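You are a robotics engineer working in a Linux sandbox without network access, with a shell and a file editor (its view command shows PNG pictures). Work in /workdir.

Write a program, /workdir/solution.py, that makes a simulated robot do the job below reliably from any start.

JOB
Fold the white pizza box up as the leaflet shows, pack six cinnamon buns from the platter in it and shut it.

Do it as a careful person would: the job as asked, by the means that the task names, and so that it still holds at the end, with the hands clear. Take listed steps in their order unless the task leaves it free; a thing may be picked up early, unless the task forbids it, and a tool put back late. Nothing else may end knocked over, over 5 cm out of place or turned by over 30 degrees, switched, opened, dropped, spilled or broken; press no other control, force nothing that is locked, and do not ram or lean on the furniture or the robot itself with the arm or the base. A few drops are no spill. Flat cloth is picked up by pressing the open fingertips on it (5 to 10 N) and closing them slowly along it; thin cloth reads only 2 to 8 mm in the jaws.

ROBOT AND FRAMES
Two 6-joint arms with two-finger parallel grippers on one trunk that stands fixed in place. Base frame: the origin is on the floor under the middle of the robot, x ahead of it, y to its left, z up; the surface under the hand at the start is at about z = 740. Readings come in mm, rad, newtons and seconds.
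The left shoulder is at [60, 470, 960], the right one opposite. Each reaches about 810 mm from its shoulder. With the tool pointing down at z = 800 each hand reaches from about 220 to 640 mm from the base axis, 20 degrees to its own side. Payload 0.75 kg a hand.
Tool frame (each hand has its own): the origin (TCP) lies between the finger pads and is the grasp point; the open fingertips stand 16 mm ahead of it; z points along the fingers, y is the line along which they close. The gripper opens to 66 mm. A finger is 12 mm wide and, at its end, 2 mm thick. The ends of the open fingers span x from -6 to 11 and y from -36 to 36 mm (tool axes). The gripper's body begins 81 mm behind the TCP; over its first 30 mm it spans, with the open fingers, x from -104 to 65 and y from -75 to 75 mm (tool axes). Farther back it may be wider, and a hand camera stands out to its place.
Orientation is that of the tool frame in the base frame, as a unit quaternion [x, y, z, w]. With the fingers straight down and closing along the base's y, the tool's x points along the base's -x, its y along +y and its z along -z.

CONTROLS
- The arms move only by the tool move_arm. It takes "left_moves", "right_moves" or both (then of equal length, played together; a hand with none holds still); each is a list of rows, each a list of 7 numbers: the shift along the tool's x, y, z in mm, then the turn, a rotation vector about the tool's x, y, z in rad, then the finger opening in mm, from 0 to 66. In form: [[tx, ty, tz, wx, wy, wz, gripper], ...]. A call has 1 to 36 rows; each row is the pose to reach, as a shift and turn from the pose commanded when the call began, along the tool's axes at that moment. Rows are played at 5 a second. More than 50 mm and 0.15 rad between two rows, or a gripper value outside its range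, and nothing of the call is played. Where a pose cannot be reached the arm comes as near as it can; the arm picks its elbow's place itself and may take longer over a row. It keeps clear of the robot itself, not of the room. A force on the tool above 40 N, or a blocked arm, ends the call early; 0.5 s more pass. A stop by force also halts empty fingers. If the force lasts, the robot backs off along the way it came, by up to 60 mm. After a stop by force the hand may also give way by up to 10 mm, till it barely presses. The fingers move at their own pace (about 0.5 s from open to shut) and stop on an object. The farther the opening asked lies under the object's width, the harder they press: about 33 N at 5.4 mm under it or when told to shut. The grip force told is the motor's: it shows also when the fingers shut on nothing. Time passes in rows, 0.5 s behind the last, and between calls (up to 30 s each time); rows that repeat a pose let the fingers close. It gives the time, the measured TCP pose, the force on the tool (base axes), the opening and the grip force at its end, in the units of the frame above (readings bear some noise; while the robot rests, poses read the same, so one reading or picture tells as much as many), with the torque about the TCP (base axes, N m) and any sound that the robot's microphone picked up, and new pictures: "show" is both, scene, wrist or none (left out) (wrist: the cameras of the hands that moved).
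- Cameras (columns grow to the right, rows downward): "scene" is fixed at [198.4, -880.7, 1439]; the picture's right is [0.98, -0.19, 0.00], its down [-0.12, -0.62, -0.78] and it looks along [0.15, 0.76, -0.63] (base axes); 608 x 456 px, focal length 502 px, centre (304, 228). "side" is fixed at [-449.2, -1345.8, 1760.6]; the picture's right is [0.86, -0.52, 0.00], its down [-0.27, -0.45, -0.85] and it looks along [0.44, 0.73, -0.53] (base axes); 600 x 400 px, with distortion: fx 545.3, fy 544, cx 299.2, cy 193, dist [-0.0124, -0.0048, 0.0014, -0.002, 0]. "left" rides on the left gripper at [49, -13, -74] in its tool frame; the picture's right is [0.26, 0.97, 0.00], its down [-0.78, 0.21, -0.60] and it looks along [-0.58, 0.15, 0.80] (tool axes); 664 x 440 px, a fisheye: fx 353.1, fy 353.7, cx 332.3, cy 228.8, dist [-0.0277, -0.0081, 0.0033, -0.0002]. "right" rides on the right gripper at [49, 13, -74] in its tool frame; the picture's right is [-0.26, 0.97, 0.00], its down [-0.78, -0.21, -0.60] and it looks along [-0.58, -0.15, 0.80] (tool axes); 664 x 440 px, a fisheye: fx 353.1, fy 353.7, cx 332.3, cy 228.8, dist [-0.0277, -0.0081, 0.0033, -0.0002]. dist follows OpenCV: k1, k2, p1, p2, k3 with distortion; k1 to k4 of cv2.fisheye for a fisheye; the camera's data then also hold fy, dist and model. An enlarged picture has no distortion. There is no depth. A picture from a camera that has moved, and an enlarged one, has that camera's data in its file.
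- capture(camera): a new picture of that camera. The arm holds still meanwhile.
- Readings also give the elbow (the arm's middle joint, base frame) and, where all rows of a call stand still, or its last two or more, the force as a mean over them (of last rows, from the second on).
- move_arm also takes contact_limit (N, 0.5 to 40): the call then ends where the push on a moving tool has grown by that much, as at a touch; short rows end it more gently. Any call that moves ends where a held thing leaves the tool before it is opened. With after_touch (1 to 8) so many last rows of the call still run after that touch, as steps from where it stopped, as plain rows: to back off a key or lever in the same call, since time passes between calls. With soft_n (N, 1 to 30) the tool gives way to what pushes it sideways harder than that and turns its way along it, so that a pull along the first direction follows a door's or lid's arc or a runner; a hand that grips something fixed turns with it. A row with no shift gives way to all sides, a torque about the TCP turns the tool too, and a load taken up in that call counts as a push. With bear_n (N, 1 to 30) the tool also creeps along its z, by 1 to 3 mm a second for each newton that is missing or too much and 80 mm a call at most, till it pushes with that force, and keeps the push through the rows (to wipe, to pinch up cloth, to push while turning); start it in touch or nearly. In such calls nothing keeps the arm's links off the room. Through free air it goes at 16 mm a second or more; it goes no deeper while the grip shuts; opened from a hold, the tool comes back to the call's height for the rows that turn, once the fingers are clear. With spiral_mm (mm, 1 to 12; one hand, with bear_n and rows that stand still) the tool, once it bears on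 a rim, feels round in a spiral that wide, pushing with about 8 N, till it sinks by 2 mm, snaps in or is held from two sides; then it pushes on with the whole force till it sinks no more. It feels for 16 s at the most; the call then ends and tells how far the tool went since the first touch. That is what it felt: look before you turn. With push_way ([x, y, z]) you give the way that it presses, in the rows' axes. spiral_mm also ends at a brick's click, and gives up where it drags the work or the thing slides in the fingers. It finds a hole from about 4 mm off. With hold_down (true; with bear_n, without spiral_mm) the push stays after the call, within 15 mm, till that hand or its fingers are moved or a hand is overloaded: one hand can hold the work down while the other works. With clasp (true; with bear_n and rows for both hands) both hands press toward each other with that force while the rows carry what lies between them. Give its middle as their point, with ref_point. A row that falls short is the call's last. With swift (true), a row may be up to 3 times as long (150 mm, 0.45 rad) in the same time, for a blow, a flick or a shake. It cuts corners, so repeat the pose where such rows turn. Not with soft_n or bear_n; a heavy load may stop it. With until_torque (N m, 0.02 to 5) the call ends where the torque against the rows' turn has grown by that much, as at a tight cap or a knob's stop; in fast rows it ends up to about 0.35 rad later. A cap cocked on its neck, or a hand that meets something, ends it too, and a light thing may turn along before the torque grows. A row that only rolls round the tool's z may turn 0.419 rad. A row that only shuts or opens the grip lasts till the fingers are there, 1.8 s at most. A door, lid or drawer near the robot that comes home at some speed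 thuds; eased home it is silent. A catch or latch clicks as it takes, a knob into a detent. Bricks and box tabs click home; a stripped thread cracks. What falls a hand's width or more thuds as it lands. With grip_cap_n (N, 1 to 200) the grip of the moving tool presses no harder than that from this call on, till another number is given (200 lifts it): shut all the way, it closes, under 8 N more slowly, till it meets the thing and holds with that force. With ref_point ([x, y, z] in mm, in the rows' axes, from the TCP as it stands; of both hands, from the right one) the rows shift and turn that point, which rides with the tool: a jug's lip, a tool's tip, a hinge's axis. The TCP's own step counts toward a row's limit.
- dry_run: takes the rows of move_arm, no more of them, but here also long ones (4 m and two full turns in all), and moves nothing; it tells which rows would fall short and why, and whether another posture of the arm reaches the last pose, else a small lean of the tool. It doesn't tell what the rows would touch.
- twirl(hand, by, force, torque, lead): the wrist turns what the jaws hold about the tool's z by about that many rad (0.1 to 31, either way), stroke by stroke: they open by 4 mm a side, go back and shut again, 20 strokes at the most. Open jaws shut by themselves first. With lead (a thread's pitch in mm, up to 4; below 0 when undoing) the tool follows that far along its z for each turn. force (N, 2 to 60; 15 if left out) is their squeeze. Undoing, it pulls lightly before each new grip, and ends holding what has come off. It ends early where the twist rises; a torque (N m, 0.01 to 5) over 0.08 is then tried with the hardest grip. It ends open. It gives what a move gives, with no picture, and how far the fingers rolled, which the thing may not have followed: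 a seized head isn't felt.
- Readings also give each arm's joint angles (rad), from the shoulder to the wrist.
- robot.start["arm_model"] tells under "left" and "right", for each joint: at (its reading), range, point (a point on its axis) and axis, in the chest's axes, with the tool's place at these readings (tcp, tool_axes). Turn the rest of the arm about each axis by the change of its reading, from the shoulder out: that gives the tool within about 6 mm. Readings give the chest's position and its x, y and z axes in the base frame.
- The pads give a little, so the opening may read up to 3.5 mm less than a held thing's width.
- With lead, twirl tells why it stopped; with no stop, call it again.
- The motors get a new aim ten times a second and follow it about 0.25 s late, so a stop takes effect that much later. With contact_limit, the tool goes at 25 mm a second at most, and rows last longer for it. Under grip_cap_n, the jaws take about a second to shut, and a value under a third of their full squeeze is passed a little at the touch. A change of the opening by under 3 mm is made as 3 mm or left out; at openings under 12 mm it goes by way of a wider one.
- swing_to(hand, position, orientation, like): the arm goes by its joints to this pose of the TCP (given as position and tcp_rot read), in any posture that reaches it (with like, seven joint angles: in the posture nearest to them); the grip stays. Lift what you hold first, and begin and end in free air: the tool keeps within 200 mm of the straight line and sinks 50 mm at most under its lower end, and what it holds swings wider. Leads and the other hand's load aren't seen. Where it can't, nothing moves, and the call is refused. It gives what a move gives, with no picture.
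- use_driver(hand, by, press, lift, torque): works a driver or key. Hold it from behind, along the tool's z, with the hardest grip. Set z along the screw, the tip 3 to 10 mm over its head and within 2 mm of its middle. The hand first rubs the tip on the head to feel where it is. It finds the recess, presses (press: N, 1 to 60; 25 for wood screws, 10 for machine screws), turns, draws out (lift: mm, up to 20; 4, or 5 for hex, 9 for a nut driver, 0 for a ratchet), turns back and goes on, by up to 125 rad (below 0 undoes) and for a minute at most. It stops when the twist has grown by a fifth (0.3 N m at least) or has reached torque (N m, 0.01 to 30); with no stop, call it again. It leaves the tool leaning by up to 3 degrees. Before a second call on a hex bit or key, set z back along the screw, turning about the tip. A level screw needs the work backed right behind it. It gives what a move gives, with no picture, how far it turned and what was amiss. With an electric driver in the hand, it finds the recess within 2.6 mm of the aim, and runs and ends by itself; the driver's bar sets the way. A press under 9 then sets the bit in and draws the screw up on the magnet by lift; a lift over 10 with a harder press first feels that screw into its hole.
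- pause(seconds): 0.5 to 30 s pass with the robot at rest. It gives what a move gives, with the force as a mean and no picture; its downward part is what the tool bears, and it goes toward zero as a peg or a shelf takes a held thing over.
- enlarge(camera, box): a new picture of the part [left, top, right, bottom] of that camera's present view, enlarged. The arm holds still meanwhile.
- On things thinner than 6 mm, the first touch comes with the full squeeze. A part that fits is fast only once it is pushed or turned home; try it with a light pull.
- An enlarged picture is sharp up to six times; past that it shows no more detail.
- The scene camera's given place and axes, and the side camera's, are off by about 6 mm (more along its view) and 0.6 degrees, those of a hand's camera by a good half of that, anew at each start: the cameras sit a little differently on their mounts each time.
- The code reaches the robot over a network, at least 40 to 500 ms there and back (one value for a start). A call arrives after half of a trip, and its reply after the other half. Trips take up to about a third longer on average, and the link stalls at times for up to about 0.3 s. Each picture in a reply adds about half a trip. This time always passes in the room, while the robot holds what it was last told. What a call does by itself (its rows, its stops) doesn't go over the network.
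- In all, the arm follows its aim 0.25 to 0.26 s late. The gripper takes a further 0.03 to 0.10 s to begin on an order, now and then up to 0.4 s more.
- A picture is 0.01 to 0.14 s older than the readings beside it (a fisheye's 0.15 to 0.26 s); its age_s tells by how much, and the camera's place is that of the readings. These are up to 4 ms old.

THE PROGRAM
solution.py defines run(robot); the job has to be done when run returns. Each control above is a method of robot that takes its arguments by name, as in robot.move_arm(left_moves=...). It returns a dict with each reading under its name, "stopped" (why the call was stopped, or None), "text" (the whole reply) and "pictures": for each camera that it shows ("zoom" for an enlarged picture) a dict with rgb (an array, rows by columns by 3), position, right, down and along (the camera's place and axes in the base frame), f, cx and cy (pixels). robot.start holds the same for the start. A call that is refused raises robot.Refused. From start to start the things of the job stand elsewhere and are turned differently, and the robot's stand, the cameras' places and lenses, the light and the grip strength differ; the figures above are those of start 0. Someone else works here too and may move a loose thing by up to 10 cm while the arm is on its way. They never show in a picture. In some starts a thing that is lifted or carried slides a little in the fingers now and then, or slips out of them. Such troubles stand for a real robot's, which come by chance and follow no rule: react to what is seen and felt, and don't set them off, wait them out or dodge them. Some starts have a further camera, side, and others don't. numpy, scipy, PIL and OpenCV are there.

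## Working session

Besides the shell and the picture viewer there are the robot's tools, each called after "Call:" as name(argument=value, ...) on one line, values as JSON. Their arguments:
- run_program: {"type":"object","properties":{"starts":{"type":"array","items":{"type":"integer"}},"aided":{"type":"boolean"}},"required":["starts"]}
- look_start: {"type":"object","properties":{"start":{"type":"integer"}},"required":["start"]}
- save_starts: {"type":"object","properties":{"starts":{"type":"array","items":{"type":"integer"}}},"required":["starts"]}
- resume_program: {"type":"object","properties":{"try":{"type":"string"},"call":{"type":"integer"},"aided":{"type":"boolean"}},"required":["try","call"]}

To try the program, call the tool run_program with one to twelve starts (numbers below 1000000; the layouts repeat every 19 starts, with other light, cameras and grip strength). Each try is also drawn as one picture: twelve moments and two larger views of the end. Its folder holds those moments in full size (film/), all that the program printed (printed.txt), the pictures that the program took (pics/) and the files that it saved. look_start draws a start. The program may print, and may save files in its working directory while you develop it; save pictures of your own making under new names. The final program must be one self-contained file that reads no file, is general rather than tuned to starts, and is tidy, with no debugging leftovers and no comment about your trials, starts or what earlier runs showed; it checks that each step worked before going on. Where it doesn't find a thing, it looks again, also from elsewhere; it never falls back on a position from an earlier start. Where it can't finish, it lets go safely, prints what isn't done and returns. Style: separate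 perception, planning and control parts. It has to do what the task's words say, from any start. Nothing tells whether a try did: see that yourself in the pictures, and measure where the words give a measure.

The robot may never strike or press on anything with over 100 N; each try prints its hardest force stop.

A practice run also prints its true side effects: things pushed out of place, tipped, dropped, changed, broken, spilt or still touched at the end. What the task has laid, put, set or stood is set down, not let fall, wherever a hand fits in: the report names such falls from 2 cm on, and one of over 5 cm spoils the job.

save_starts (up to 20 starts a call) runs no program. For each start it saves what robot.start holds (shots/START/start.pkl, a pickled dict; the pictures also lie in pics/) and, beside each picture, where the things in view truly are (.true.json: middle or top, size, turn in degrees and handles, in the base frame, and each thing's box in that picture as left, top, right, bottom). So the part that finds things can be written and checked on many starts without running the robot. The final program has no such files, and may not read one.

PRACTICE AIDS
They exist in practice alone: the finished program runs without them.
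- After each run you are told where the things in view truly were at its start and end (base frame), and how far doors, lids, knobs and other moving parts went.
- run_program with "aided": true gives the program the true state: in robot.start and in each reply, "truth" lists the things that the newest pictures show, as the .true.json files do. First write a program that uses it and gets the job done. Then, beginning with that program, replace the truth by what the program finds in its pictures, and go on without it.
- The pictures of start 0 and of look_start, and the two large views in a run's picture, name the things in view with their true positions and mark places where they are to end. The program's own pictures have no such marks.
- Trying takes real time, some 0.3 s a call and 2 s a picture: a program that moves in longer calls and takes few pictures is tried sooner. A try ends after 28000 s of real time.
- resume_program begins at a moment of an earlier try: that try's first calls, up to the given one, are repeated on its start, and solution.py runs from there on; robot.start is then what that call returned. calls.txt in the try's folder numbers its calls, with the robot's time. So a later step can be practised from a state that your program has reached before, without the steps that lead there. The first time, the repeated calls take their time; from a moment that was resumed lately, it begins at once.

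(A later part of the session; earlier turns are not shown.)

```bash
cd /workdir; cat src/d_control.py
```

```text
# ======================================================================================
# Control
# ======================================================================================

class Stopped(Exception):
    """A move ended before its last row."""


class Arm:
    """Moves one hand to true poses, allowing for joint offsets, sag and friction."""

    SAG = np.array([0, 2.75, 3.1, 12, 9, 0]) / 1000             # rad per N m of the arm's own weight
    FRICTION = np.array([4.2, 0.5, 0, 3, 2, 6]) / 1000          # rad
    LOAD_FRICTION = np.array([0, 1.75, 2.5, 0, 0, 0]) / 1000    # rad per N m
    STIFFNESS = np.array([130, 215, 210, 80, 130, 30.0])        # N m per rad
    FREE_TRIM = 0.02                                            # rad
    LOAD_TRIM = np.array([50, 40, 28, 25, 25, 20]) / 1000       # rad; about 15 N at the fingertips

    other, carrying, pressing, clicks = None, False, False, 0

    def __init__(self, robot, side):
        self.robot, self.side, self.kinematics = robot, side, Kinematics(side)
        self.reading, self.opening, self.way = robot.start, OPEN, np.zeros(6)
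        self.given_mount = np.linalg.inv(self.read_pose) @ given_place(robot.start["pictures"][side])
        self.set_calibration(np.zeros(6), self.given_mount)
        self.rest_here()

    def set_calibration(self, offsets, mount):
        self.offsets, self.mount = offsets, mount

    @property
    def read_pose(self):
        return pose(self.reading[f"{self.side}_position"],
                    Rotation.from_quat(self.reading[f"{self.side}_tcp_rot"]).as_matrix())

    @property
    def joints(self):
        return self.kinematics.inverse(self.read_pose)

    @property
    def pose(self):
        return self.kinematics.forward(self.joints + self.offsets)

    @property
    def goal(self):
        return self.kinematics.forward(self.aim + self.offsets)

    @property
    def gap(self):
        return self.reading[f"{self.side}_finger_gap"]

    def rest_here(self):
        """Take the present pose as the goal, and reckon the command that holds the free arm there."""
        self.aim, self.trim = self.joints, np.zeros(6)
        self.command = self.command_for(self.pose, np.zeros(3))

    def joints_for(self, target):
        """The readings at a true pose. Where that is just out of reach, the hand leans about its fingertips."""
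        tips = carry(target, [TIP_X, 0, TIP_Z])
        axis = unit(np.cross(target[:3, 2], tips - self.kinematics.shoulder))
        for lean in np.linspace(0, 0.1, 21):
            joints = self.kinematics.inverse(from_twist(np.r_[tips, lean * axis]) @ pose(-tips) @ target) - self.offsets
            if joints[2] > Kinematics.STRETCHED:
                break
        return joints

    def misreading(self, target):
        """The step from a true pose to the one that is commanded for it."""
        joints = self.kinematics.inverse(target)
        commanded = joints - self.offsets - self.SAG * self.kinematics.gravity(joints)
        return np.linalg.inv(self.kinematics.forward(joints)) @ self.kinematics.forward(commanded)

    def command_for(self, target, push):
        """The pose to command so that the hand comes to a true pose and pushes there."""
        joints = self.joints_for(target)
        moved, self.pressing = abs(joints - self.aim) > 0.0006, bool(np.any(push))
        self.way, self.aim = np.where(moved, np.sign(joints - self.aim), self.way), np.where(moved, joints, self.aim)
        tool, axes, points = self.kinematics.chain(joints)
        torque = np.cross(axes, (carry(tool, [0, 0, TIP_Z]) - points) / 1000) @ push
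        weight = self.kinematics.gravity(joints)
        friction = (self.FRICTION + self.LOAD_FRICTION * abs(weight - torque)) * self.way
        return self.kinematics.forward(joints - self.SAG * weight + friction + torque / self.STIFFNESS + self.trim)

    def note(self, reading):
        """Take in a reply, and tell why its call ended early. After a stop the robot holds both hands where they are."""
        self.reading, self.clicks = reading, self.clicks + len(re.findall(r"heard:.*click", reading["text"]))
        why = reading["stopped"] or next((key for key in reading if "out of reach" in key), None)
        if why:
            self.aim = self.joints
            self.hold_still()
        if reading["stopped"]:
            self.other.reading = reading
            self.other.hold_still()
        return why

    def hold_still(self):
        self.way = np.zeros(6)
        self.command = self.kinematics.forward(self.joints - self.SAG * self.kinematics.gravity(self.joints))

    def call(self, rows, **options):
        return self.note(self.robot.move_arm(**{f"{self.side}_moves": np.array(rows, float).tolist()}, **options))

    def press_again(self, command):
        rows = [[*twist_between(self.command, step), self.opening] for step in poses_between(self.command, command, 48, 0.145)]
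        self.command = command
        self.call(rows)

    def send(self, rows, **options):
        """Play rows and tell how many are done. Card that slides from between the fingers is no reason to stop."""
        others_command = self.other.command
        why = self.call(rows, **options)
        if not why:
            return len(rows)
        if self.reading["stopped"] and self.other.pressing:
            self.other.press_again(others_command)
        if self.carrying or "left the tool" not in why:
            raise Stopped(why)
        row = re.search(r"row (\d+)", why)
        return max(1, int(row[1]) - 1 if row else len(rows) - 1)

    def rows_between(self, start, end):
        """Commands that lead from one to another in steps that a row allows and the joints can follow."""
        swing = abs(self.kinematics.inverse(end) - self.kinematics.inverse(start)).max()
        turn = np.linalg.norm(twist_between(start, end)[3:])
        return poses_between(start, end, 48, np.clip(turn * 0.3 / max(swing, 1e-6), 0.02, 0.145))

    def play(self, poses, grips=None, push=(0, 0, 0), **options):
        """Go through true poses, one to a row, pushing with the given force."""
        grips = np.clip(np.broadcast_to(self.opening if grips is None else grips, len(poses)), 0, OPEN)
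        steps = [(self.command_for(target, force), grip)
                 for target, grip, force in zip(poses, grips, np.broadcast_to(push, (len(poses), 3)))]
        while steps:
            starts = [self.command] + [command for command, _ in steps]
            steps = [(step, grip) for start, (command, grip) in zip(starts, steps)
                     for step in self.rows_between(start, command)]
            rows = [[*twist_between(self.command, step), grip] for step, grip in steps[:36]]
            self.command, self.opening = steps[len(rows) - 1]
            steps = steps[self.send(rows, **options):]
        self.aim = self.joints_for(poses[-1])

    def move(self, target, grip=None, step=30, turn=0.1, **options):
        self.play(poses_between(self.goal, target, step, turn) + [target], grip, **options)

    def travel(self, target, grip=None, step=44, **options):
        """A long move through free air: the TCP goes straight, while the joints pick the way to turn."""
        start, joints = self.goal, self.joints_for(target)
        path = [self.kinematics.forward(self.aim + share * (joints - self.aim) + self.offsets)
                for share in np.linspace(0, 1, 21)]
        turn = sum(np.linalg.norm(twist_between(a, b)[3:]) for a, b in zip(path, path[1:]))
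        count = int(max(np.linalg.norm(target[:3, 3] - start[:3, 3]) / step, turn / 0.13)) + 1
        poses = [pose(start[:3, 3] + share * (target[:3, 3] - start[:3, 3]),
                      self.kinematics.forward(self.aim + share * (joints - self.aim) + self.offsets)[:3, :3])
                 for share in np.arange(1, count + 1) / count]
        self.play(poses + [target], grip, **options)
        miss = np.linalg.norm(self.pose[:3, 3] - target[:3, 3])
        if miss > 3:
            self.rest_here()
        if miss > 8:
            self.move(target)

    def grip(self, opening, **options):
        self.opening = opening
        self.send([[0, 0, 0, 0, 0, 0, opening]], **options)

    def wait(self, seconds):
        self.send([[0, 0, 0, 0, 0, 0, self.opening]] * int(5 * seconds))

    def tips_in(self, frame, finger=0.0):
        """Where the point between the fingertips is in a frame; with `finger` at -1 or 1, one fingertip."""
        return carry(np.linalg.inv(frame) @ self.pose, [TIP_X, finger * self.gap / 2, TIP_Z])

    def error(self):
        twist = twist_between(self.goal, self.pose)
        return max(np.linalg.norm(twist[:3]), 140 * np.linalg.norm(twist[3:]))

    def settle(self, tolerance=0.8, limit=0.006, tries=3):
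        """Trim the command until the hand is where it should be."""
        for _ in range(tries):
            if self.error() < tolerance:
                return
            error = self.aim - self.joints
            error[abs(error) < 0.0008] = 0
            self.trim = np.clip(self.trim + error * np.where(np.sign(error) == self.way, 0.9, 0.5), -limit, limit)
            self.way = np.where(error != 0, np.sign(error), self.way)
            self.play([self.goal] * 2)

    def follow(self, poses, grips, tolerance=3):
        """Go through poses against a load that yields, pushing harder where the hand lags."""
        for target, grip in zip(poses, grips):
            self.play([target], grip)
            self.settle(tolerance, self.LOAD_TRIM, 2)

    def capture(self):
        """A picture of the hand's camera, and the joint readings that go with it."""
        data = self.robot.capture(camera=self.side)["pictures"][self.side]
        return data, self.kinematics.inverse(given_place(data) @ np.linalg.inv(self.given_mount))

    def picture(self, data=None, joints=None):
        if data is None:
            data, joints = self.capture()
        tool = self.kinematics.forward(joints + self.offsets)
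        return Picture(data, tool @ self.mount, finger_hulls(tool, self.gap))


PRESS = (0, 0, -20)


def touch_down(arm, tool, opening, tolerance=0.8, **options):
    """Come down from above to a pose on the card and press there."""
    arm.move(raised(tool, 4), opening, step=28, **options)
    arm.settle(tolerance)
    arm.play([raised(tool, 1.5), tool, tool, tool], push=[(0, 0, 0)] * 2 + [PRESS] * 2)
    if arm.pose[2, 3] > tool[2, 3] + 3.5:
        raise Stopped("the fingers came down on something else")


def lift_clear(arm, height=CLEAR):
    """Raise the hand straight up until its fingertips are clear of the box."""
    for _ in range(3):
        with contextlib.suppress(Stopped):
            arm.move(raised(arm.goal, max(0, TABLE + height + TIP_Z - arm.goal[2, 3])), step=36)
        if arm.error() > 6:
            arm.rest_here()
        if arm.pose[2, 3] > TABLE + min(height, 200):
            return
    raise Stopped(f"the {arm.side} hand can't rise")


def drag(arm, frame, shift):
    """Slide the box over the table under the pressing fingertips."""
    start, lag = frame @ DRAG, 7
    arm.travel(raised(start, CLEAR), OPEN)
    arm.move(start)
    arm.play([start] * 2, push=(0, 0, -12))
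    arm.move(pose([*(shift + lag * unit(shift)), 0]) @ start, step=10, push=(0, 0, -12))


def slide_by_side(arm, side, frame, goal):
    """Take a standing side between the fingers and slide the box to another place."""
    arm.travel(raised(frame @ handle(side), CLEAR - 24), 56)
    arm.move(frame @ handle(side))
    arm.grip(0, grip_cap_n=18)
    try:
        arm.move(goal @ handle(side), step=14, turn=0.05)
    finally:
        arm.grip(56)


def square_side(arm, side, frame):
    """Stand a side upright between the fingers; its crease's friction then keeps most of that."""
    arm.travel(raised(frame @ handle(side), CLEAR - 24), 56)
    arm.move(frame @ handle(side))
    arm.grip(0, grip_cap_n=12)
    arm.grip(44)


class Pinch:
    """One go at a crease: the hand rocks about the fingertip that presses beside it, and the other lifts the flap."""

    def __init__(self, arm, frame, crease, box):
        self.arm, self.frame, self.crease = arm, frame, crease
        self.angle, self.overhang = crease.angle(box), crease.overhang(box)
        self.flat, self.folds_over = self.angle < 14, self.angle > 50 and crease.overfold is not None
        if self.folds_over:
            self.inset = min(crease.length - 5, 61 - self.overhang)
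        else:
            self.inset = min(crease.insets[not self.flat], 62 - self.overhang)
        self.tilt = -np.degrees(2.7 / (self.inset + crease.length)) if self.flat else -2.0
        self.gap, self.lean = min(OPEN, self.inset + self.overhang + 6), crease.side_lean(arm, frame, self.inset)

    def hand(self, tilt, gap):
        return self.frame @ self.crease.hand(self.inset, tilt, gap, 0, self.lean)

    def rock(self, *stages, squeeze=None, push=PRESS, **options):
        """Each stage is (tilt, gap, most degrees to a row). The fingers answer sooner than the arm, so they wait a row."""
        rows = [(self.tilt, self.gap)]
        for tilt, gap, pace in stages:
            count = int(np.ceil(max(1, abs(tilt - rows[-1][0]) / pace, abs(gap - rows[-1][1]) / 5)))
            rows += list(np.linspace(rows[-1], (tilt, gap), count + 1)[1:])
        self.tilt, self.gap = rows[-1]
        grips = [gap for _, gap in rows] if squeeze is None else squeeze
        self.arm.play([self.hand(*row) for row in rows[1:] + rows[-1:]], grips, push, **options)

    def raise_flap(self):
        span = self.inset + self.overhang
        squeeze = span - 24 if self.flat else 0
        self.rock((self.tilt, span + 0.5, 1), grip_cap_n=12 if self.flat else 8)
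        if self.flat:
            self.arm.grip(squeeze)
            gap = self.arm.gap
            if gap > squeeze + 6:
                self.rock((1, gap, 0.7), (6, gap, 1.2), (16, gap, 2), squeeze=squeeze)
        else:
            self.rock((self.tilt, span - 2.5, 1), (self.tilt, span - 2.5, 1), squeeze=squeeze)
            self.rock((16, self.arm.gap, 3), squeeze=squeeze)
        for tilt in (28, 41, min(self.crease.tilt, 54 - abs(self.lean) / 4 if self.angle < 28 else 48)):
            if self.arm.gap < (max(self.gap - 8, squeeze + 4) if squeeze else 5):
                return
            self.rock((tilt, self.arm.gap, 3), squeeze=squeeze)

    def fold_over(self):
        slope, tilt = 180 - self.crease.overfold, 42
        gap = (self.inset * sin(slope) + CARD / 2) / sin(slope + tilt)
        self.rock((20, min(self.gap, self.inset + 12), 6), (tilt, gap, 6), grip_cap_n=25)
        if self.crease.pressed and self.inset > 38:
            lift = np.array([2, 5, 8, 8, 8, 4, 0])
            poses = [self.frame @ self.crease.hand(self.inset - k * cos(tilt), tilt, gap - k, k * 0.3, self.lean) for k in lift]
            self.arm.play(poses, gap - lift, np.outer(1 + lift / 11, PRESS))

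    def let_go(self):
        self.tilt, self.gap = self.crease.tilt_of(np.linalg.inv(self.frame) @ self.arm.pose), self.arm.gap
        self.rock((max(self.tilt - 8, -1.5), min(OPEN, self.gap + 6), 6), (-1.5, OPEN, 7), push=(0, 0, -15))

    def run(self):
        touch_down(self.arm, self.hand(self.tilt, self.gap), self.gap)
        with contextlib.suppress(Stopped):
            self.fold_over() if self.folds_over else self.raise_flap()
        self.let_go()


def sweep_ear(arm, frame, ear):
    start, opening = ear.hand(ear.SWEEP[0])
    arm.travel(raised(frame @ start, CLEAR), opening, grip_cap_n=25)
    touch_down(arm, frame @ start, opening, 1.5)
    poses, openings = zip(*ear.path())
    arm.play([frame @ tool for tool in poses], openings, PRESS)


def hold_down(arm, tool, opening=0):
    """Press the fingertips on the card, and stay so."""
    arm.travel(raised(tool, CLEAR), opening, grip_cap_n=20)
    arm.move(tool)
    arm.play([tool] * 2, push=PRESS)


def hold_front_wall(arm, frame):
    """Lay the closed fingers across the front wall and press it down, and stay so."""
    arm.travel(raised(frame @ ON_RIDGE, 45), 0, grip_cap_n=20)
    arm.move(frame @ ON_RIDGE, step=15)
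    arm.play([frame @ ON_RIDGE] * 2, push=PRESS)


def sweep_back_ear(arm, frame, ear, end):
    start = frame @ ear.hand(-35)
    arm.travel(raised(start, CLEAR - ear.HEIGHT), 0, grip_cap_n=20)
    arm.move(start)
    arm.play([frame @ tool for tool in ear.path(end)])


class WallLock:
    """Both hands stand the front wall up, roll the inner wall down over the ears and press its tabs into their slots."""

    def __init__(self, left, right, frame):
        self.left, self.right, self.frame, self.middle = left, right, frame, RollOver.MIDDLE

    def follow(self, path):
        self.left.follow([self.frame @ tool for tool, _ in path], [opening for _, opening in path])

    def stand_up(self, wall):
        """The left hand raises the wall and then bears on its inner part, which holds the box as well."""
        start = self.frame @ RollOver.approach(wall)
        self.left.travel(raised(start, CLEAR), OPEN, grip_cap_n=25)
        self.left.move(start)
        self.left.settle(1.5)
        self.follow(RollOver.raising(wall))
        tool, opening = RollOver.clamp()
        self.left.play([self.frame @ tool] * 6, opening, [(0, -2, -8)] * 3 + [(0, -4, -20)] * 3)

    def square_sides(self):
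        """The inner wall passes the ears' corners only if the sides stand upright."""
        lift_clear(self.right)
        for sign in (1, -1):
            tool, opening = RollOver.squaring(sign)
            self.right.travel(raised(self.frame @ tool, CLEAR - 24), 56)
            self.right.move(self.frame @ tool)
            self.right.settle(1.5)
            self.right.grip(opening, grip_cap_n=12)
            self.right.grip(44)
            lift_clear(self.right)
        hold_down(self.right, self.frame @ RollOver.HOLD, 10)

    def roll(self):
        """True if the inner wall has come to lie against the ears. Each go that is stopped eases the next."""
        self.left.play([self.left.pose] * 2, self.left.gap, (0, -2, -6))
        for _ in range(3):
            self.left.trim = np.zeros(6)
            with contextlib.suppress(Stopped):
                self.follow(RollOver.rolling())
                self.left.grip(0)
                if self.left.gap < 15:
                    return True
        return False

    def astride(self, height, lean=0.0):
        return self.frame @ RollOver.astride(self.middle, height, lean)

    def steady(self):
        """The left hand holds the doubled wall lightly and presses its fingertips on the base."""
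        self.left.trim = np.zeros(6)
        self.left.grip(13)
        self.left.move(self.astride(10), step=8)
        self.left.settle(1.5, self.left.LOAD_TRIM)
        self.left.play([self.astride(5)] * 3, 13, (0, 0, -16))
        self.left.grip(0, grip_cap_n=5)
        self.middle = self.left.tips_in(self.frame)[1]

    def press(self, tool, forces):
        with contextlib.suppress(Stopped):
            for force in forces:
                self.right.play([raised(tool, -force / 8)] * 3, 0, (0, 0, -force))
                if self.right.reading["right_force"][2] > 35:
                    break

    def click_home(self, ridge):
        """The left hand squeezes the tabs over the slots and lets them go while the right one presses."""
        left, clicks = self.left, self.left.clicks + self.right.clicks
        left.trim = np.zeros(6)
        left.play([self.astride(5)] * 3 + [self.astride(14, 2)] * 3, 15)
        for squeeze in (9, 12, 16):
            self.press(ridge, [16])
            left.grip(0, grip_cap_n=squeeze)
            self.press(ridge, [20, 23, 26, 28])
            left.grip(15)
            left.wait(1)
            if left.clicks + self.right.clicks > clicks:
                return True
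        self.steady()
        return False

    def seat(self, ridge):
        """Press the tabs into their slots. True at a click. Fingertips that miss the ridge sink too low."""
        right, aside = self.right, pose([0, -90, 50]) @ ridge
        right.travel(aside, 0, grip_cap_n=20)
        right.travel(raised(ridge, 20))
        right.move(raised(ridge, 6))
        right.settle(1)
        self.press(ridge, [14])
        clicked = right.pose[2, 3] > ridge[2, 3] - 5 and self.click_home(ridge)
        right.move(raised(ridge, 20))
        right.travel(aside)
        return clicked

    def let_go(self):
        """The left hand ends wide open, so that a wall that springs back doesn't cling to it."""
        self.left.trim = np.zeros(6)
        self.left.grip(OPEN)


def raise_lid(arm, frame, box):
    """Carry the lid up by its flap until the back wall stands, and back to where it will rest."""
    flap, first = box.angles["lid flap"], Lid.slope(box)
    start = frame @ Lid.by_flap(first, flap)
    before = start @ pose([0, 0, -45])
    arm.travel(raised(before, 60), 30)
    arm.move(before)
    arm.settle(1.5)
    arm.move(start)
    arm.grip(0, grip_cap_n=10)
    try:
        if arm.gap > 1.3:
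            arm.play([frame @ Lid.by_flap(slope, flap) for slope in (*np.arange(first + 5, 98, 5), *range(100, 44, -7))])
    finally:
        arm.grip(36)
        arm.move(arm.goal @ pose([0, 0, -50]))


class Shutting:
    """The right hand swings the lid over and stays behind the box. The left one takes the corner of lid and flap
    between its fingers, leads the flap down inside the front wall and presses the lid home."""

    OVER, LINE, LEAN = 58.0, 72.5, 42.0     # the lid's angle before the tuck; the v at which the front finger goes down
    WIDE, SNUG = 44.0, 31.0

    def __init__(self, left, right, left_frame, right_frame):
        self.left, self.right, self.left_frame, self.right_frame = left, right, left_frame, right_frame

    def lead(self, points, gaps, leans=LEAN, push=(0, 0, 0), finger=1):
        """Lead the left hand's front fingertip, or with `finger` at -1 its rear one, through points."""
        self.left.play([self.left_frame @ Lid.hand(points[k], lean, finger * gap / 2)
                        for k, gap, lean in np.broadcast(range(len(points)), gaps, leans)], gaps, push)

    def backstop(self):
        return self.right.tips_in(self.right_frame, -1)[1]

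    def swing_over(self, slope):
        """At the end the right hand feels its way forward until its rear finger has the back wall upright."""
        poses, openings = zip(*map(Lid.from_behind, [*np.arange(slope - 8, 90 + self.OVER, 5)] + [90 + self.OVER] * 2))
        before = self.right_frame @ poses[0] @ pose([0, 0, -90])
        self.right.travel(raised(before, 60), OPEN, grip_cap_n=20)
        self.right.move(before)
        self.right.move(self.right_frame @ poses[0])
        self.right.play([self.right_frame @ tool for tool in poses], openings)
        self.right.settle(1.5, Arm.FREE_TRIM, 2)
        self.right.play([self.right.goal] * 4, push=(0, 4, 0))
        self.right.play([pose([0, self.right.pose[1, 3] - self.right.goal[1, 3], 0]) @ self.right.goal] * 2)

    def bend_flap(self):
        self.left.move(raised(self.left_frame @ ON_RIDGE, 8))
        self.lead([(90, 70), (118, 85), (120, 125), (118, 175)], 0, (55, 50, 46, self.LEAN))
        self.lead([(112, 178), (100, 178), (86, 174), Lid.on_flap(self.OVER, 10), Lid.on_flap(self.OVER, 10)], self.WIDE)
        self.left.settle(1.5)
        self.lead([Lid.on_flap(self.OVER, flap) for flap in range(22, 71, 8)], self.WIDE,
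                  push=np.outer(np.linspace(0, 1, 7), (0, -2, -2)))

    def tuck(self, slope):
        """True if the flap has gone down inside the front wall. The line moves back as the backstop gives."""
        hold_front_wall(self.left, self.left_frame)
        self.swing_over(slope)
        backstop = self.backstop()
        self.bend_flap()
        self.lead([(self.LINE, height) for height in (118, 111, 105, 100)], self.WIDE, push=(0, -5, -1))
        for inward in (0, 3, 6):
            for heights in ((96, 92, 87, 82), (76, 70, 66, 66)):
                line = self.LINE - inward + np.clip(self.backstop() - backstop, -8, 2)
                self.lead([(line, height) for height in heights], self.SNUG, push=(0, -5, -1))
            if self.left.tips_in(self.left_frame, 1)[2] < 71:
                self.let_flap_go()
                return True
        self.lead([(line, 90), (85, 100), (110, 110), (135, 110)], self.WIDE)
        return False

    def let_flap_go(self):
        """The rear finger stays on the lid, while the front one passes over the wall."""
        self.lead([(49, height) for height in (86, 85, 84, 83, 82)], (33, 37, 41, 46, 50), (39, 34, 29, 25, 22), finger=-1)

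    def press_home(self):
        self.lead([(50, height) for height in (82, 82, 76, 70, 65, 62)], 50, 22, (0, 0, -2), -1)
        self.right.move(raised(self.right.goal, 40), OPEN)
        lift_clear(self.right, 170)
        for force in (2, 5, 8, 12):
            self.lead([(50, 59), (50, 57.5), (50, 57.5)], 50, 22, (0, 0, -force), -1)
            if self.left.tips_in(self.left_frame, -1)[2] < 58.5:
                break
        self.left.move(raised(self.left.goal, 12), step=4)


BUN_GRIP = 3.0


def holds_bun(arm):
    return 1.4 * BUN_RADIUS < arm.gap < 2.2 * BUN_RADIUS


def move_bun(arm, source, target):
    """Carry a bun between two tool poses, over the walls. If the way is barred, it goes back."""
    def over(tool):
        return raised(tool, TABLE + 104 - tool[2, 3])

    def set_down(tool):
        arm.travel(over(tool), step=36)
        arm.move(raised(tool, 30), step=25)
        if arm.error() > 16:
            raise Stopped("something is in the bun's way")
        arm.settle(1.2, Arm.FREE_TRIM)
        arm.move(raised(tool, 1), step=10)

    arm.move(source @ pose([0, 0, -40]), OPEN)
    arm.settle(1.2, Arm.FREE_TRIM, 5)
    arm.move(source, step=15)
    if arm.pose[2, 3] > source[2, 3] + 6:
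        raise Stopped("the fingers are not down beside the bun")
    arm.settle(2, Arm.FREE_TRIM, 1)
    arm.grip(0, grip_cap_n=BUN_GRIP)
    arm.carrying = True
    try:
        arm.move(over(source), step=20)
        if holds_bun(arm):
            set_down(target)
    except Stopped:
        if holds_bun(arm):
            arm.move(over(arm.goal), step=20)
            set_down(source)
    finally:
        arm.carrying = False
        arm.grip(min(OPEN, max(arm.gap + 6, 2 * BUN_RADIUS + 4)))
```

```bash
cd /workdir; cat src/e_job.py
```

```text
# ======================================================================================
# The job
# ======================================================================================

BUN_VIEWS = ((-30, 300), (-75, 280), (-110, 330), (0, 420))     # yaws and heights; the fingers hide some of each view


class Job:
    def __init__(self, robot):
        self.robot, self.left, self.right = robot, Arm(robot, "left"), Arm(robot, "right")
        self.left.other, self.right.other = self.right, self.left
        self.box, self.frame, self.room = Box(0, 0, 0), None, None

    def steps(self):
        return [("find the blank", self.survey),
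                ("clear the blank", self.clear_blank),
                ("fold the sides up", lambda: self.each(self.fold, SIDES, self.poses_of(*FRONT_EARS))),
                ("turn the front ears in", lambda: self.each(self.fold_front_ear, FRONT_EARS)),
                ("crease the inner wall", lambda: self.fold(ROLL)),
                ("crease the front wall", lambda: self.fold(FRONT_WALL)),
                ("lock the front wall", self.lock_front_wall),
                ("turn the back ears in", lambda: self.each(self.fold_back_ear, BACK_EARS)),
                ("fold the lid's wings", lambda: self.each(self.fold, WINGS)),
                ("fold the lid's flap", lambda: self.fold(FLAP)),
                ("raise the back wall", self.raise_back_wall),
                ("pack the buns", self.pack),
                ("shut the lid", self.shut)]

    def persist(self, step):
        """Do a step, and begin it anew if a hand is stopped on the way."""
        for _ in range(3):
            try:
                return step()
            except Stopped as stop:
                why = stop
                self.retire()
        raise Failed(f"a hand was stopped again and again ({why})")

    def retire(self):
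        """Let go, and take both hands away from the work, the higher one first."""
        for arm in sorted((self.left, self.right), key=lambda arm: -arm.pose[2, 3]):
            with contextlib.suppress(Stopped):
                arm.grip(min(OPEN, arm.gap + 16))
                self.park(arm)

    # ---- Looking

    def park(self, arm):
        lift_clear(arm, 200)
        arm.travel(PARKED[arm.side], OPEN)

    def fixed_pictures(self):
        for camera in ("scene", "side"):
            if camera in self.robot.start["pictures"]:
                yield Picture(self.robot.capture(camera=camera)["pictures"][camera])

    def survey(self):
        """Find the blank, calibrate both arms on it, and map what else stands on the table."""
        self.park(self.left)
        for attempt in range(4):
            pictures = itertools.chain(self.fixed_pictures(), [self.right.picture()])
            self.box = max((find_blank(picture, self.box) for picture in pictures), key=lambda found: found[1])[0]
            shots = {arm: [] for arm in (self.left, self.right)}
            for arm, other in ((self.right, self.left), (self.left, self.right)):
                for view in calibration_views(arm, self.box):
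                    arm.travel(view, OPEN)
                    shots[arm].append(arm.capture())
                self.park(arm)
            shots[self.left].append(self.left.capture())
            if self.calibrate_on(shots):
                pictures = [arm.picture(*shot) for arm in shots for shot in shots[arm]]
                self.room = Room(standing_things(pictures, self.box), self.look_for_platter())
                return self.park(self.left)
        raise Failed("the flat blank was not found")

    def calibrate_on(self, shots):
        sightings = []
        for arm in shots:
            for data, joints in shots[arm]:
                picture = arm.picture(data, joints)
                covariance = sight_blank(picture, self.box)
                if covariance is not None:
                    sightings.append((arm, joints, np.linalg.inv(self.box.frame) @ picture.place, covariance))
        if any(sum(sighting[0] is arm for sighting in sightings) < 4 for arm in shots):
            return False
        fingers = {arm: sight_fingers([data for data, _ in shots[arm]], arm.given_mount, arm.gap) for arm in shots}
        self.box, misfits = calibrate(list(shots), sightings, fingers, self.box)
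        self.frame = self.box.frame
        return misfits.max() < 4

    def look_for_platter(self):
        for x, y in ((300, 130), (380, 130), (320, 240), (330, 30)):
            self.left.travel(pose([x, y, 1030], DOWN), OPEN)
            platter = find_platter(self.left.picture())
            if platter is not None:
                return platter
        raise Failed("the platter was not found")

    def hover(self, arm, spot=(0, -20, 0), yaw=None, height=290, ahead=14):
        """Bring a hand's camera over a spot of the box."""
        yaw = (90 if arm is self.right else -60) if yaw is None else yaw
        lift_clear(arm)
        arm.travel(view_pose(arm, carry(self.box.frame, spot), rot_z(yaw) @ DOWN, height, ahead), OPEN)

    def pictures(self, arm):
        """The hand's picture. The right one's comes with the left one's, if that hand is parked."""
        parked = np.linalg.norm(self.left.pose[:3, 3] - PARKED["left"][:3, 3]) < 20
        return [arm.picture()] + ([self.left.picture()] if arm is self.right and parked else [])

    def look(self, arm, worked=()):
        """Bring the box up to date from where the hand is, or else from farther off. Returns the hand's picture."""
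        pictures = self.pictures(arm)
        found = track_box(pictures, self.box, worked)
        spot = self.box.moved(0, 0, 0).corners(worked or ["base"]).mean(0) * [0.7, 0.7, 0]
        for share, yaw, height in ((1, None, 320), (0, None, 420), (1, 0, 380), (0, 40 if arm is self.right else -100, 380)):
            if found is None:
                self.hover(arm, share * spot, yaw, height, 20)
                pictures = self.pictures(arm)
                found = (track_box(pictures, self.box, worked, 40, 12)
                         or track_box(pictures, search_place(pictures, self.box, PANELS, 120, 24, 12), worked)
                         or track_box(pictures[:1], find_blank(pictures[0], self.box)[0], worked, 40, 12))
        if found is None:
            raise Failed("the box was lost from sight")
        self.box, self.frame = found
        return pictures[0]

    # ---- Placing the box

    @contextlib.contextmanager
    def working(self, arm):
        """However a move at the box ends, the hand comes clear of it."""
        with contextlib.suppress(Stopped):
            yield
        lift_clear(arm)

    def poses_of(self, *parts):
        return [(self.right, tool) for part in parts for tool in part.key_poses()]

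    def make_room(self, hands, later=()):
        """Slide the box until the hands' poses are within reach and clear of everything. True if it was moved."""
        for attempt in range(5):
            if self.room.margin(self.box, hands) > 5:
                break
            movers = [(None, DRAG)] + [(side, handle(side)) for side in ("left side", "right side")
                                       if self.box.angles[side] > 60
                                       and self.room.margin(self.box, [(self.right, handle(side))]) > -3]
            options = [(*self.room.best_place(self.box, hands, (self.right, tool), bool(side), later), side)
                       for side, tool in movers]
            goal, _, side = max(options, key=lambda option: option[1] + 3 * bool(option[2]))
            shift = np.array([goal.x - self.box.x, goal.y - self.box.y])
            if np.linalg.norm(shift) < 4 and abs(goal.yaw - self.box.yaw) < 2:
                break
            with self.working(self.right):
                if side:
                    slide_by_side(self.right, side, self.frame, goal.frame)
                else:
                    drag(self.right, self.frame, shift)
            self.box = goal
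            self.hover(self.right)
            self.look(self.right)
        if self.room.margin(self.box, hands) < -12:
            raise Failed("there is no room to work on the box")
        return attempt > 0

    # ---- Folding

    def look_at_crease(self, crease, worked=()):
        """The hand is turned as it will work, so that its own errors are the same in both."""
        arm, tool = self.right, self.frame @ crease.hand(0, 0, 0)
        lift_clear(arm)
        arm.travel(view_pose(arm, tool[:3, 3], tool[:3, :3], 280, 22), OPEN)
        self.look(arm, worked)

    def fold(self, crease, later=()):
        """Work a crease until its flap stays up."""
        arm, folded_over, hovering = self.right, 0, False
        for _ in range(10):
            if crease.angle(self.box) > crease.goal - 3 * max(0, folded_over - 1):
                return
            if self.make_room(self.poses_of(crease), later) or not hovering:
                self.look_at_crease(crease)
            pinch = Pinch(arm, self.frame, crease, self.box)
            with self.working(arm):
                arm.travel(raised(pinch.hand(pinch.tilt, pinch.gap), 75), pinch.gap)
                pinch.run()
            self.look_at_crease(crease, [crease.name])
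            folded_over, hovering = folded_over + pinch.folds_over, True
        raise Failed(f"the {crease.name} would not stay up")

    def fold_front_ear(self, ear, later):
        arm = self.right
        for attempt in range(6):
            if self.box.angles[ear.name] > 74 - 2 * attempt:
                return
            if self.box.angles[ear.name] < 30 and self.box.angles[ear.side.name] < 76:
                self.fold(ear.side)
            self.make_room(self.poses_of(ear), later)
            self.hover(arm, ear.middle, 0, 230)
            self.look(arm)
            with self.working(arm):
                sweep_ear(arm, self.frame, ear)
            self.hover(arm, ear.middle, 0, 230)
            self.look(arm, [ear.name])
        raise Failed(f"the {ear.name} would not stay in")

    def fold_back_ear(self, ear, later):
        """An ear that stays much short of square would jam the back wall."""
        for attempt in range(4):
            if self.box.angles[ear.name] > 87 - 2 * attempt:
                return
            self.make_room([(self.left, ear.HOLD)] + self.poses_of(ear), later)
            self.hover(self.right, (0, -60, 0), 0)
            self.look(self.right)
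            with self.working(self.left), self.working(self.right):
                hold_down(self.left, self.frame @ ear.HOLD)
                sweep_back_ear(self.right, self.frame, ear, 162 if attempt else 157)
            self.park(self.left)
            self.box = self.box.bent({ear.name: 92.0})
            self.hover(self.right, (0, -60, 0), 0)
            self.look(self.right, [ear.name])
        raise Failed(f"the {ear.name} would not stay in")

    def each(self, step, parts, later=()):
        """Do a step for a pair of parts, first for the one at which there is more room, here or else after a slide."""
        def room_at(part):
            hands = self.poses_of(part)
            elsewhere = self.room.best_place(self.box, hands, (self.right, DRAG), False)[0]
            return max(self.room.margin(self.box, hands), min(self.room.margin(elsewhere, hands), 15) / 3)

        first, second = sorted(parts, key=room_at, reverse=True)
        step(first, self.poses_of(second) + list(later))
        step(second, later)

    def square_sides(self):
        for side in SIDES:
            if self.box.angles[side.name] < 80:
                self.make_room([(self.right, handle(side.name))])
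                self.hover(self.right)
                self.look(self.right)
                with self.working(self.right):
                    square_side(self.right, side.name, self.frame)
                self.box = self.box.bent({side.name: max(self.box.angles[side.name], 82)})

    def roll_front_wall(self):
        """One go at the front wall, with both hands. True if its tabs clicked."""
        left, right = self.left, self.right
        hold_down(right, self.frame @ RollOver.HOLD, 10)
        left.travel(view_pose(left, carry(self.box.frame, [0, 110, 0]), rot_z(-70) @ DOWN, 240, 30), OPEN)
        self.look(left)
        lock = WallLock(left, right, self.frame)
        try:
            lock.stand_up(self.box.angles["front wall"])
            lock.square_sides()
            if lock.roll():
                self.box = self.box.bent(RollOver.ROLLED)
                lock.steady()
                for shift in (0, 3, -3):
                    self.hover(right, (40, -20, 0))
                    self.look(right)
                    if lock.seat(self.frame @ RollOver.on_ridge(RollOver.RIDGE + shift)):
                        return True
        finally:
            lock.let_go()
        return False

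    def lock_front_wall(self):
        for _ in range(6):
            self.square_sides()
            self.make_room(RollOver.key_poses(self.left, self.right))
            self.hover(self.right)
            self.look(self.right)
            clicked = False
            with self.working(self.left), self.working(self.right):
                clicked = self.roll_front_wall()
            self.park(self.left)
            self.box = self.box.bent(LOCKED) if clicked else RollOver.sprung(self.box)
            self.hover(self.right, (0, 20, 0), None, 320, 18)
            self.look(self.right, ["front wall"])
            if abs(self.box.angles["front wall"] - 90) < 7:
                self.box = self.box.bent(LOCKED)
                return
        raise Failed("the front wall would not lock")

    def look_at_lid(self):
        self.hover(self.right, (0, -150, 0), 0, 400)
        self.look(self.right, ["back wall"])

    def raise_back_wall(self):
        for _ in range(3):
            self.make_room(Lid.key_poses(self.left, self.right) + [(self.left, tool) for tool in Packing.key_poses()])
            self.hover(self.right, (0, -150, 0), 0)
            self.look(self.right)
            with self.working(self.left):
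                hold_front_wall(self.left, self.frame)
                with contextlib.suppress(Stopped):
                    raise_lid(self.right, self.frame, self.box)
                lift_clear(self.right, 260)
            self.park(self.left)
            self.box = self.box.bent({"back wall": 35.0, "lid": 3.0})
            self.look_at_lid()
            if self.box.angles["back wall"] > 14:
                return
            self.each(self.fold_back_ear, BACK_EARS)
        raise Failed("the back wall would not stay up")

    # ---- The buns

    def buns_in(self, picture):
        """The buns that a picture shows on the platter, on the card and on the table, as points under their middles."""
        found = []
        for floor in (PLATTER_TOP, TABLE + CARD / 2):
            buns = find_buns(picture, floor, picture.centre_on(floor), 280)
            on_platter = platter_holds(self.room.platter, buns)
            found += [[*bun, floor] for bun in buns[on_platter == (floor == PLATTER_TOP)]]
        return np.reshape(found, (-1, 3))

    def loose_buns(self, expected=1):
        """The buns on and about the platter, from as many views as it takes to see the expected number."""
        loose = np.empty((0, 3))
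        for yaw, height in BUN_VIEWS:
            lift_clear(self.left)
            self.left.travel(view_pose(self.left, self.room.platter[:3, 3], rot_z(yaw) @ DOWN, height, 22), OPEN)
            buns = self.buns_in(self.left.picture())
            loose = merge_buns(loose, buns[(buns[:, 2] == PLATTER_TOP) | ~self.box.is_near(buns, 0)])
            if len(loose) >= expected:
                break
        return loose

    def packed_buns(self, expected):
        """The (u, v) of the buns in the box, from as many views as it takes to see the expected number."""
        packed = np.empty((0, 2))
        for yaw, height in BUN_VIEWS:
            self.hover(self.left, (0, 0, 0), yaw, height, 24)
            buns = self.buns_in(self.look(self.left))
            buns = carry(np.linalg.inv(self.frame), buns)[:, :2]
            packed = merge_buns(packed, buns[np.all(abs(buns) < (HALF_WIDTH, HALF_DEPTH), 1)])
            if len(packed) >= expected:
                break
        return packed

    def close_in_on(self, bun, buns):
        """Bring the left hand before one of the buns and aim from there. Returns the grasp and its lean, or None."""
        yaw, lean = Packing.grasp(self.left, bun, buns[np.any(buns != bun, 1), :2])
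        lift_clear(self.left)
        self.left.travel(Packing.hand(bun, yaw, lean) @ pose([0, 0, -110]), OPEN)
        for seen in self.buns_in(self.left.picture()):
            if np.linalg.norm(seen - bun) < 22:
                return Packing.hand(seen, yaw, lean), lean
        return None

    def stray_buns(self):
        for yaw in (90, 20):
            self.hover(self.right, (0, 20, 0), yaw, 340)
            buns = self.buns_in(self.look(self.right))
            strays = buns[(buns[:, 2] < PLATTER_TOP) & self.box.is_near(buns, 60)]
            if len(strays):
                break
        return strays

    def clear_blank(self):
        """Put any bun that lies on the blank, or close to it, back on the platter."""
        arm = self.left
        for _ in range(6):
            strays = self.stray_buns()
            if not len(strays):
                return
            self.park(self.right)
            others = self.loose_buns(BUNS - len(strays))[:, :2]
            spot = Packing.free_spot(self.room.platter, others)
            aimed = self.close_in_on(strays[0], strays)
            if aimed:
                with self.working(arm):
                    move_bun(arm, aimed[0], Packing.hand(spot, *Packing.grasp(arm, spot, others, [aimed[1]])))
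            self.park(arm)
        raise Failed("the blank could not be cleared")

    def pack(self):
        arm, expected = self.left, 0
        self.park(self.right)
        with contextlib.suppress(Failed):
            self.room.set_platter(self.look_for_platter())
        for _ in range(2 * BUNS + 3):
            packed = self.packed_buns(expected)
            if len(packed) >= BUNS:
                return
            loose, expected = self.loose_buns(), len(packed) + 1
            if not len(loose):
                raise Failed(f"only {len(packed)} buns were found")
            aimed = self.close_in_on(Packing.first_bun(arm, loose), loose)
            if aimed:
                with self.working(arm):
                    move_bun(arm, aimed[0], Packing.next_place(arm, self.frame, packed, aimed[1]))
        raise Failed("the buns would not go into the box")

    # ---- Shutting

    def face_front_wall(self, yaw=-95, lean=12):
        """Bring the left hand's camera before the box, where the lid is never in its way."""
        lift_clear(self.left)
        self.left.travel(view_pose(self.left, self.box.frame[:3, 3], rot_x(-lean) @ rot_z(yaw) @ DOWN, 300, 22), OPEN)

    def is_shut(self):
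        for view in ((-100, 20), (-80, 5)):
            self.face_front_wall(*view)
            self.left.wait(3)
            picture = self.left.picture()
            found = track_box([picture], self.box.bent(Lid.SHUT), ["lid"])
            if found and not self.box.is_near(self.buns_in(picture), 0).any():
                self.box = found[0]
                return self.box.angles["back wall"] + self.box.angles["lid"] > 172
        self.box = self.box.bent(Lid.SPRUNG)
        return False

    def shut(self):
        for _ in range(4):
            self.face_front_wall()
            self.look(self.left, ["back wall"])
            left_frame = self.frame
            self.look_at_lid()
            shutting, slope = Shutting(self.left, self.right, left_frame, self.frame), Lid.slope(self.box)
            with self.working(self.left):
                with contextlib.suppress(Stopped):
                    if slope > 140 or shutting.tuck(slope):
                        shutting.press_home()
                lift_clear(self.right, 260)
            if self.is_shut():
                return
        raise Failed("the lid would not stay shut")


def run(robot):
    job = Job(robot)
    steps = job.steps()
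    try:
        while steps:
            job.persist(steps[0][1])
            print("Done:", steps.pop(0)[0])
    except (Failed, robot.Refused) as why:
        print(f"Not done: {', '.join(name for name, _ in steps)}; {why}")
    job.retire()
```

```bash
cd /workdir; dev/G 88_42 lock 200 220 | tail -75; grep -n "probe\|    press" runs/088_start42/log.txt | tail -20
```

```text
slide left side [ 336. -162.] 4
  stand_up None l t724 e1,-0,-1 F-2,9,18 g 31.6 7.5 [331 -152 4] fw 94 iw 74 lfe 104 ls 75 rfe 104 rs 75 wt 2
  . 488 l t764 F-3,6,0 g 33.3 4.1 stopped in row 2 (left hand): the held thing left the tool; the commanded pose is now the measured o  [334 -155 4] iw 128 ls 86 rs 86 wt 6
  roll True l t776 e2,-1,-1 F-3,12,11 g 9.2 23.8 [334 -154 4] fw 91 iw 123 ls 88 rs 88 wt 55
  steady None l t785 e-2,-2,0 F3,-2,18 g 9.2 10.6 [334 -154 4] iw 121 ls 88 rs 88 wt 58
  OOR 511 every row is in reach:
  OOR 519 every row is in reach:
  . 525 r t806 F-5,-5,1 g 0.0 0.0 stopped in row 3 (right hand): the force on the tool passed its limit at 40 N (the readings are from  [336 -152 4] iw 117 ls 88 rs 88 wt 63
  steady None l t833 e-0,1,-0 F2,-9,18 g 11.5 10.1 [342 -150 742 7] iw 120 ls 88 rs 88 wt 57
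  seat False l t833 e-0,1,-0 F2,-9,18 g 11.5 10.1 [342 -150 742 7] iw 120 ls 88 rs 88 wt 57
  OOR 554 every row is in reach:
  OOR 562 every row is in reach:
  . 569 l t855 F3,-12,0 g 15.4 1.8 stopped in row 1 (right hand): the force on the tool passed its limit at 40 N (the readings are from  [345 -148 742 6] iw 114 ls 88 rs 88 wt 59
   rezero r -5,-3,-8
   rezero l -8,11,-49
  . 574 l t861 F4,-12,1 g 65.8 0.1 stopped in row 2 (left hand): the force on the tool passed its limit at 40 N (the readings are from   [342 -144 742 6] fw 55 iw 78 lfe 84 ls 85 rfe 84 rs 85 wt 36
  . 575 l t862 F-4,13,1 g 65.8 0.0 stopped in row 3 (left hand): the force on the tool passed its limit at 40 N (the readings are from   [340 -143 742 6] fw 54 iw 78 lfe 84 ls 85 rfe 84 rs 85 wt 36
RETIRE
slide left side [ 348. -168.] -4
   LOST 591
   LOST 595
   LOST 595
   LOST 595
   LOST 599
   LOST 599
   LOST 599
   LOST 603
   LOST 603
   LOST 603
   LOST 607
   LOST 607
   LOST 607
final.Failed: the box was lost from sight
   zoom [347 -154 742 -4] iw 78 lbe -6 ls 84 rbe -5 rfe 83 rs 84
91:    probe [-130.0, 109.0, 89.0, 49.0, 114.0, -157.0] ok
92:    press 14 e-1,-2,0 uvh 82,76,59.1 F20 L84,4 g 9.2 wt 60 iw 119
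94:    probe [-130.0, 109.0, 89.0, 49.0, 114.0, -157.0] ok
95:    press 16 e-1,-2,-0 uvh 83,75,58.8 F20 L84,9 g 15.4 wt 61 iw 115
97:    press 28 e-2,-0,1 uvh 79,76,60.4 F1 L84,9 g 8.7 wt 63 iw 117
98:    press 16 e0,-1,-1 uvh 81,72,57.8 F17 L80,9 g 15.1 wt 60 iw 113
99:    press 28 e-2,-14,-30 uvh 77,60,29.3 F16 L83,9 g 8.7 wt 65 iw 115
100:    press 16 e-3,-13,-29 uvh 75,59,30.1 F-2 L81,10 g 15.4 wt 56 iw 117
101:    press 28 e-1,-14,-31 uvh 76,59,28.1 F16 L84,10 g 8.7 wt 59 iw 120
105:    probe [-129.0, 111.0, 86.0, 50.0, 114.0, -157.0] ok
106:    press 14 e-3,-2,1 uvh 80,77,59.4 F19 L83,4 g 11.5 wt 58 iw 119
108:    probe [-129.0, 111.0, 86.0, 50.0, 114.0, -157.0] ok
109:    press 16 e-2,-1,1 uvh 81,77,59.1 F19 L82,11 g 15.4 wt 62 iw 112
110:    press 28 e-2,-2,0 uvh 81,77,58.5 F37 L84,11 g 9.0 wt 65 iw 115
```

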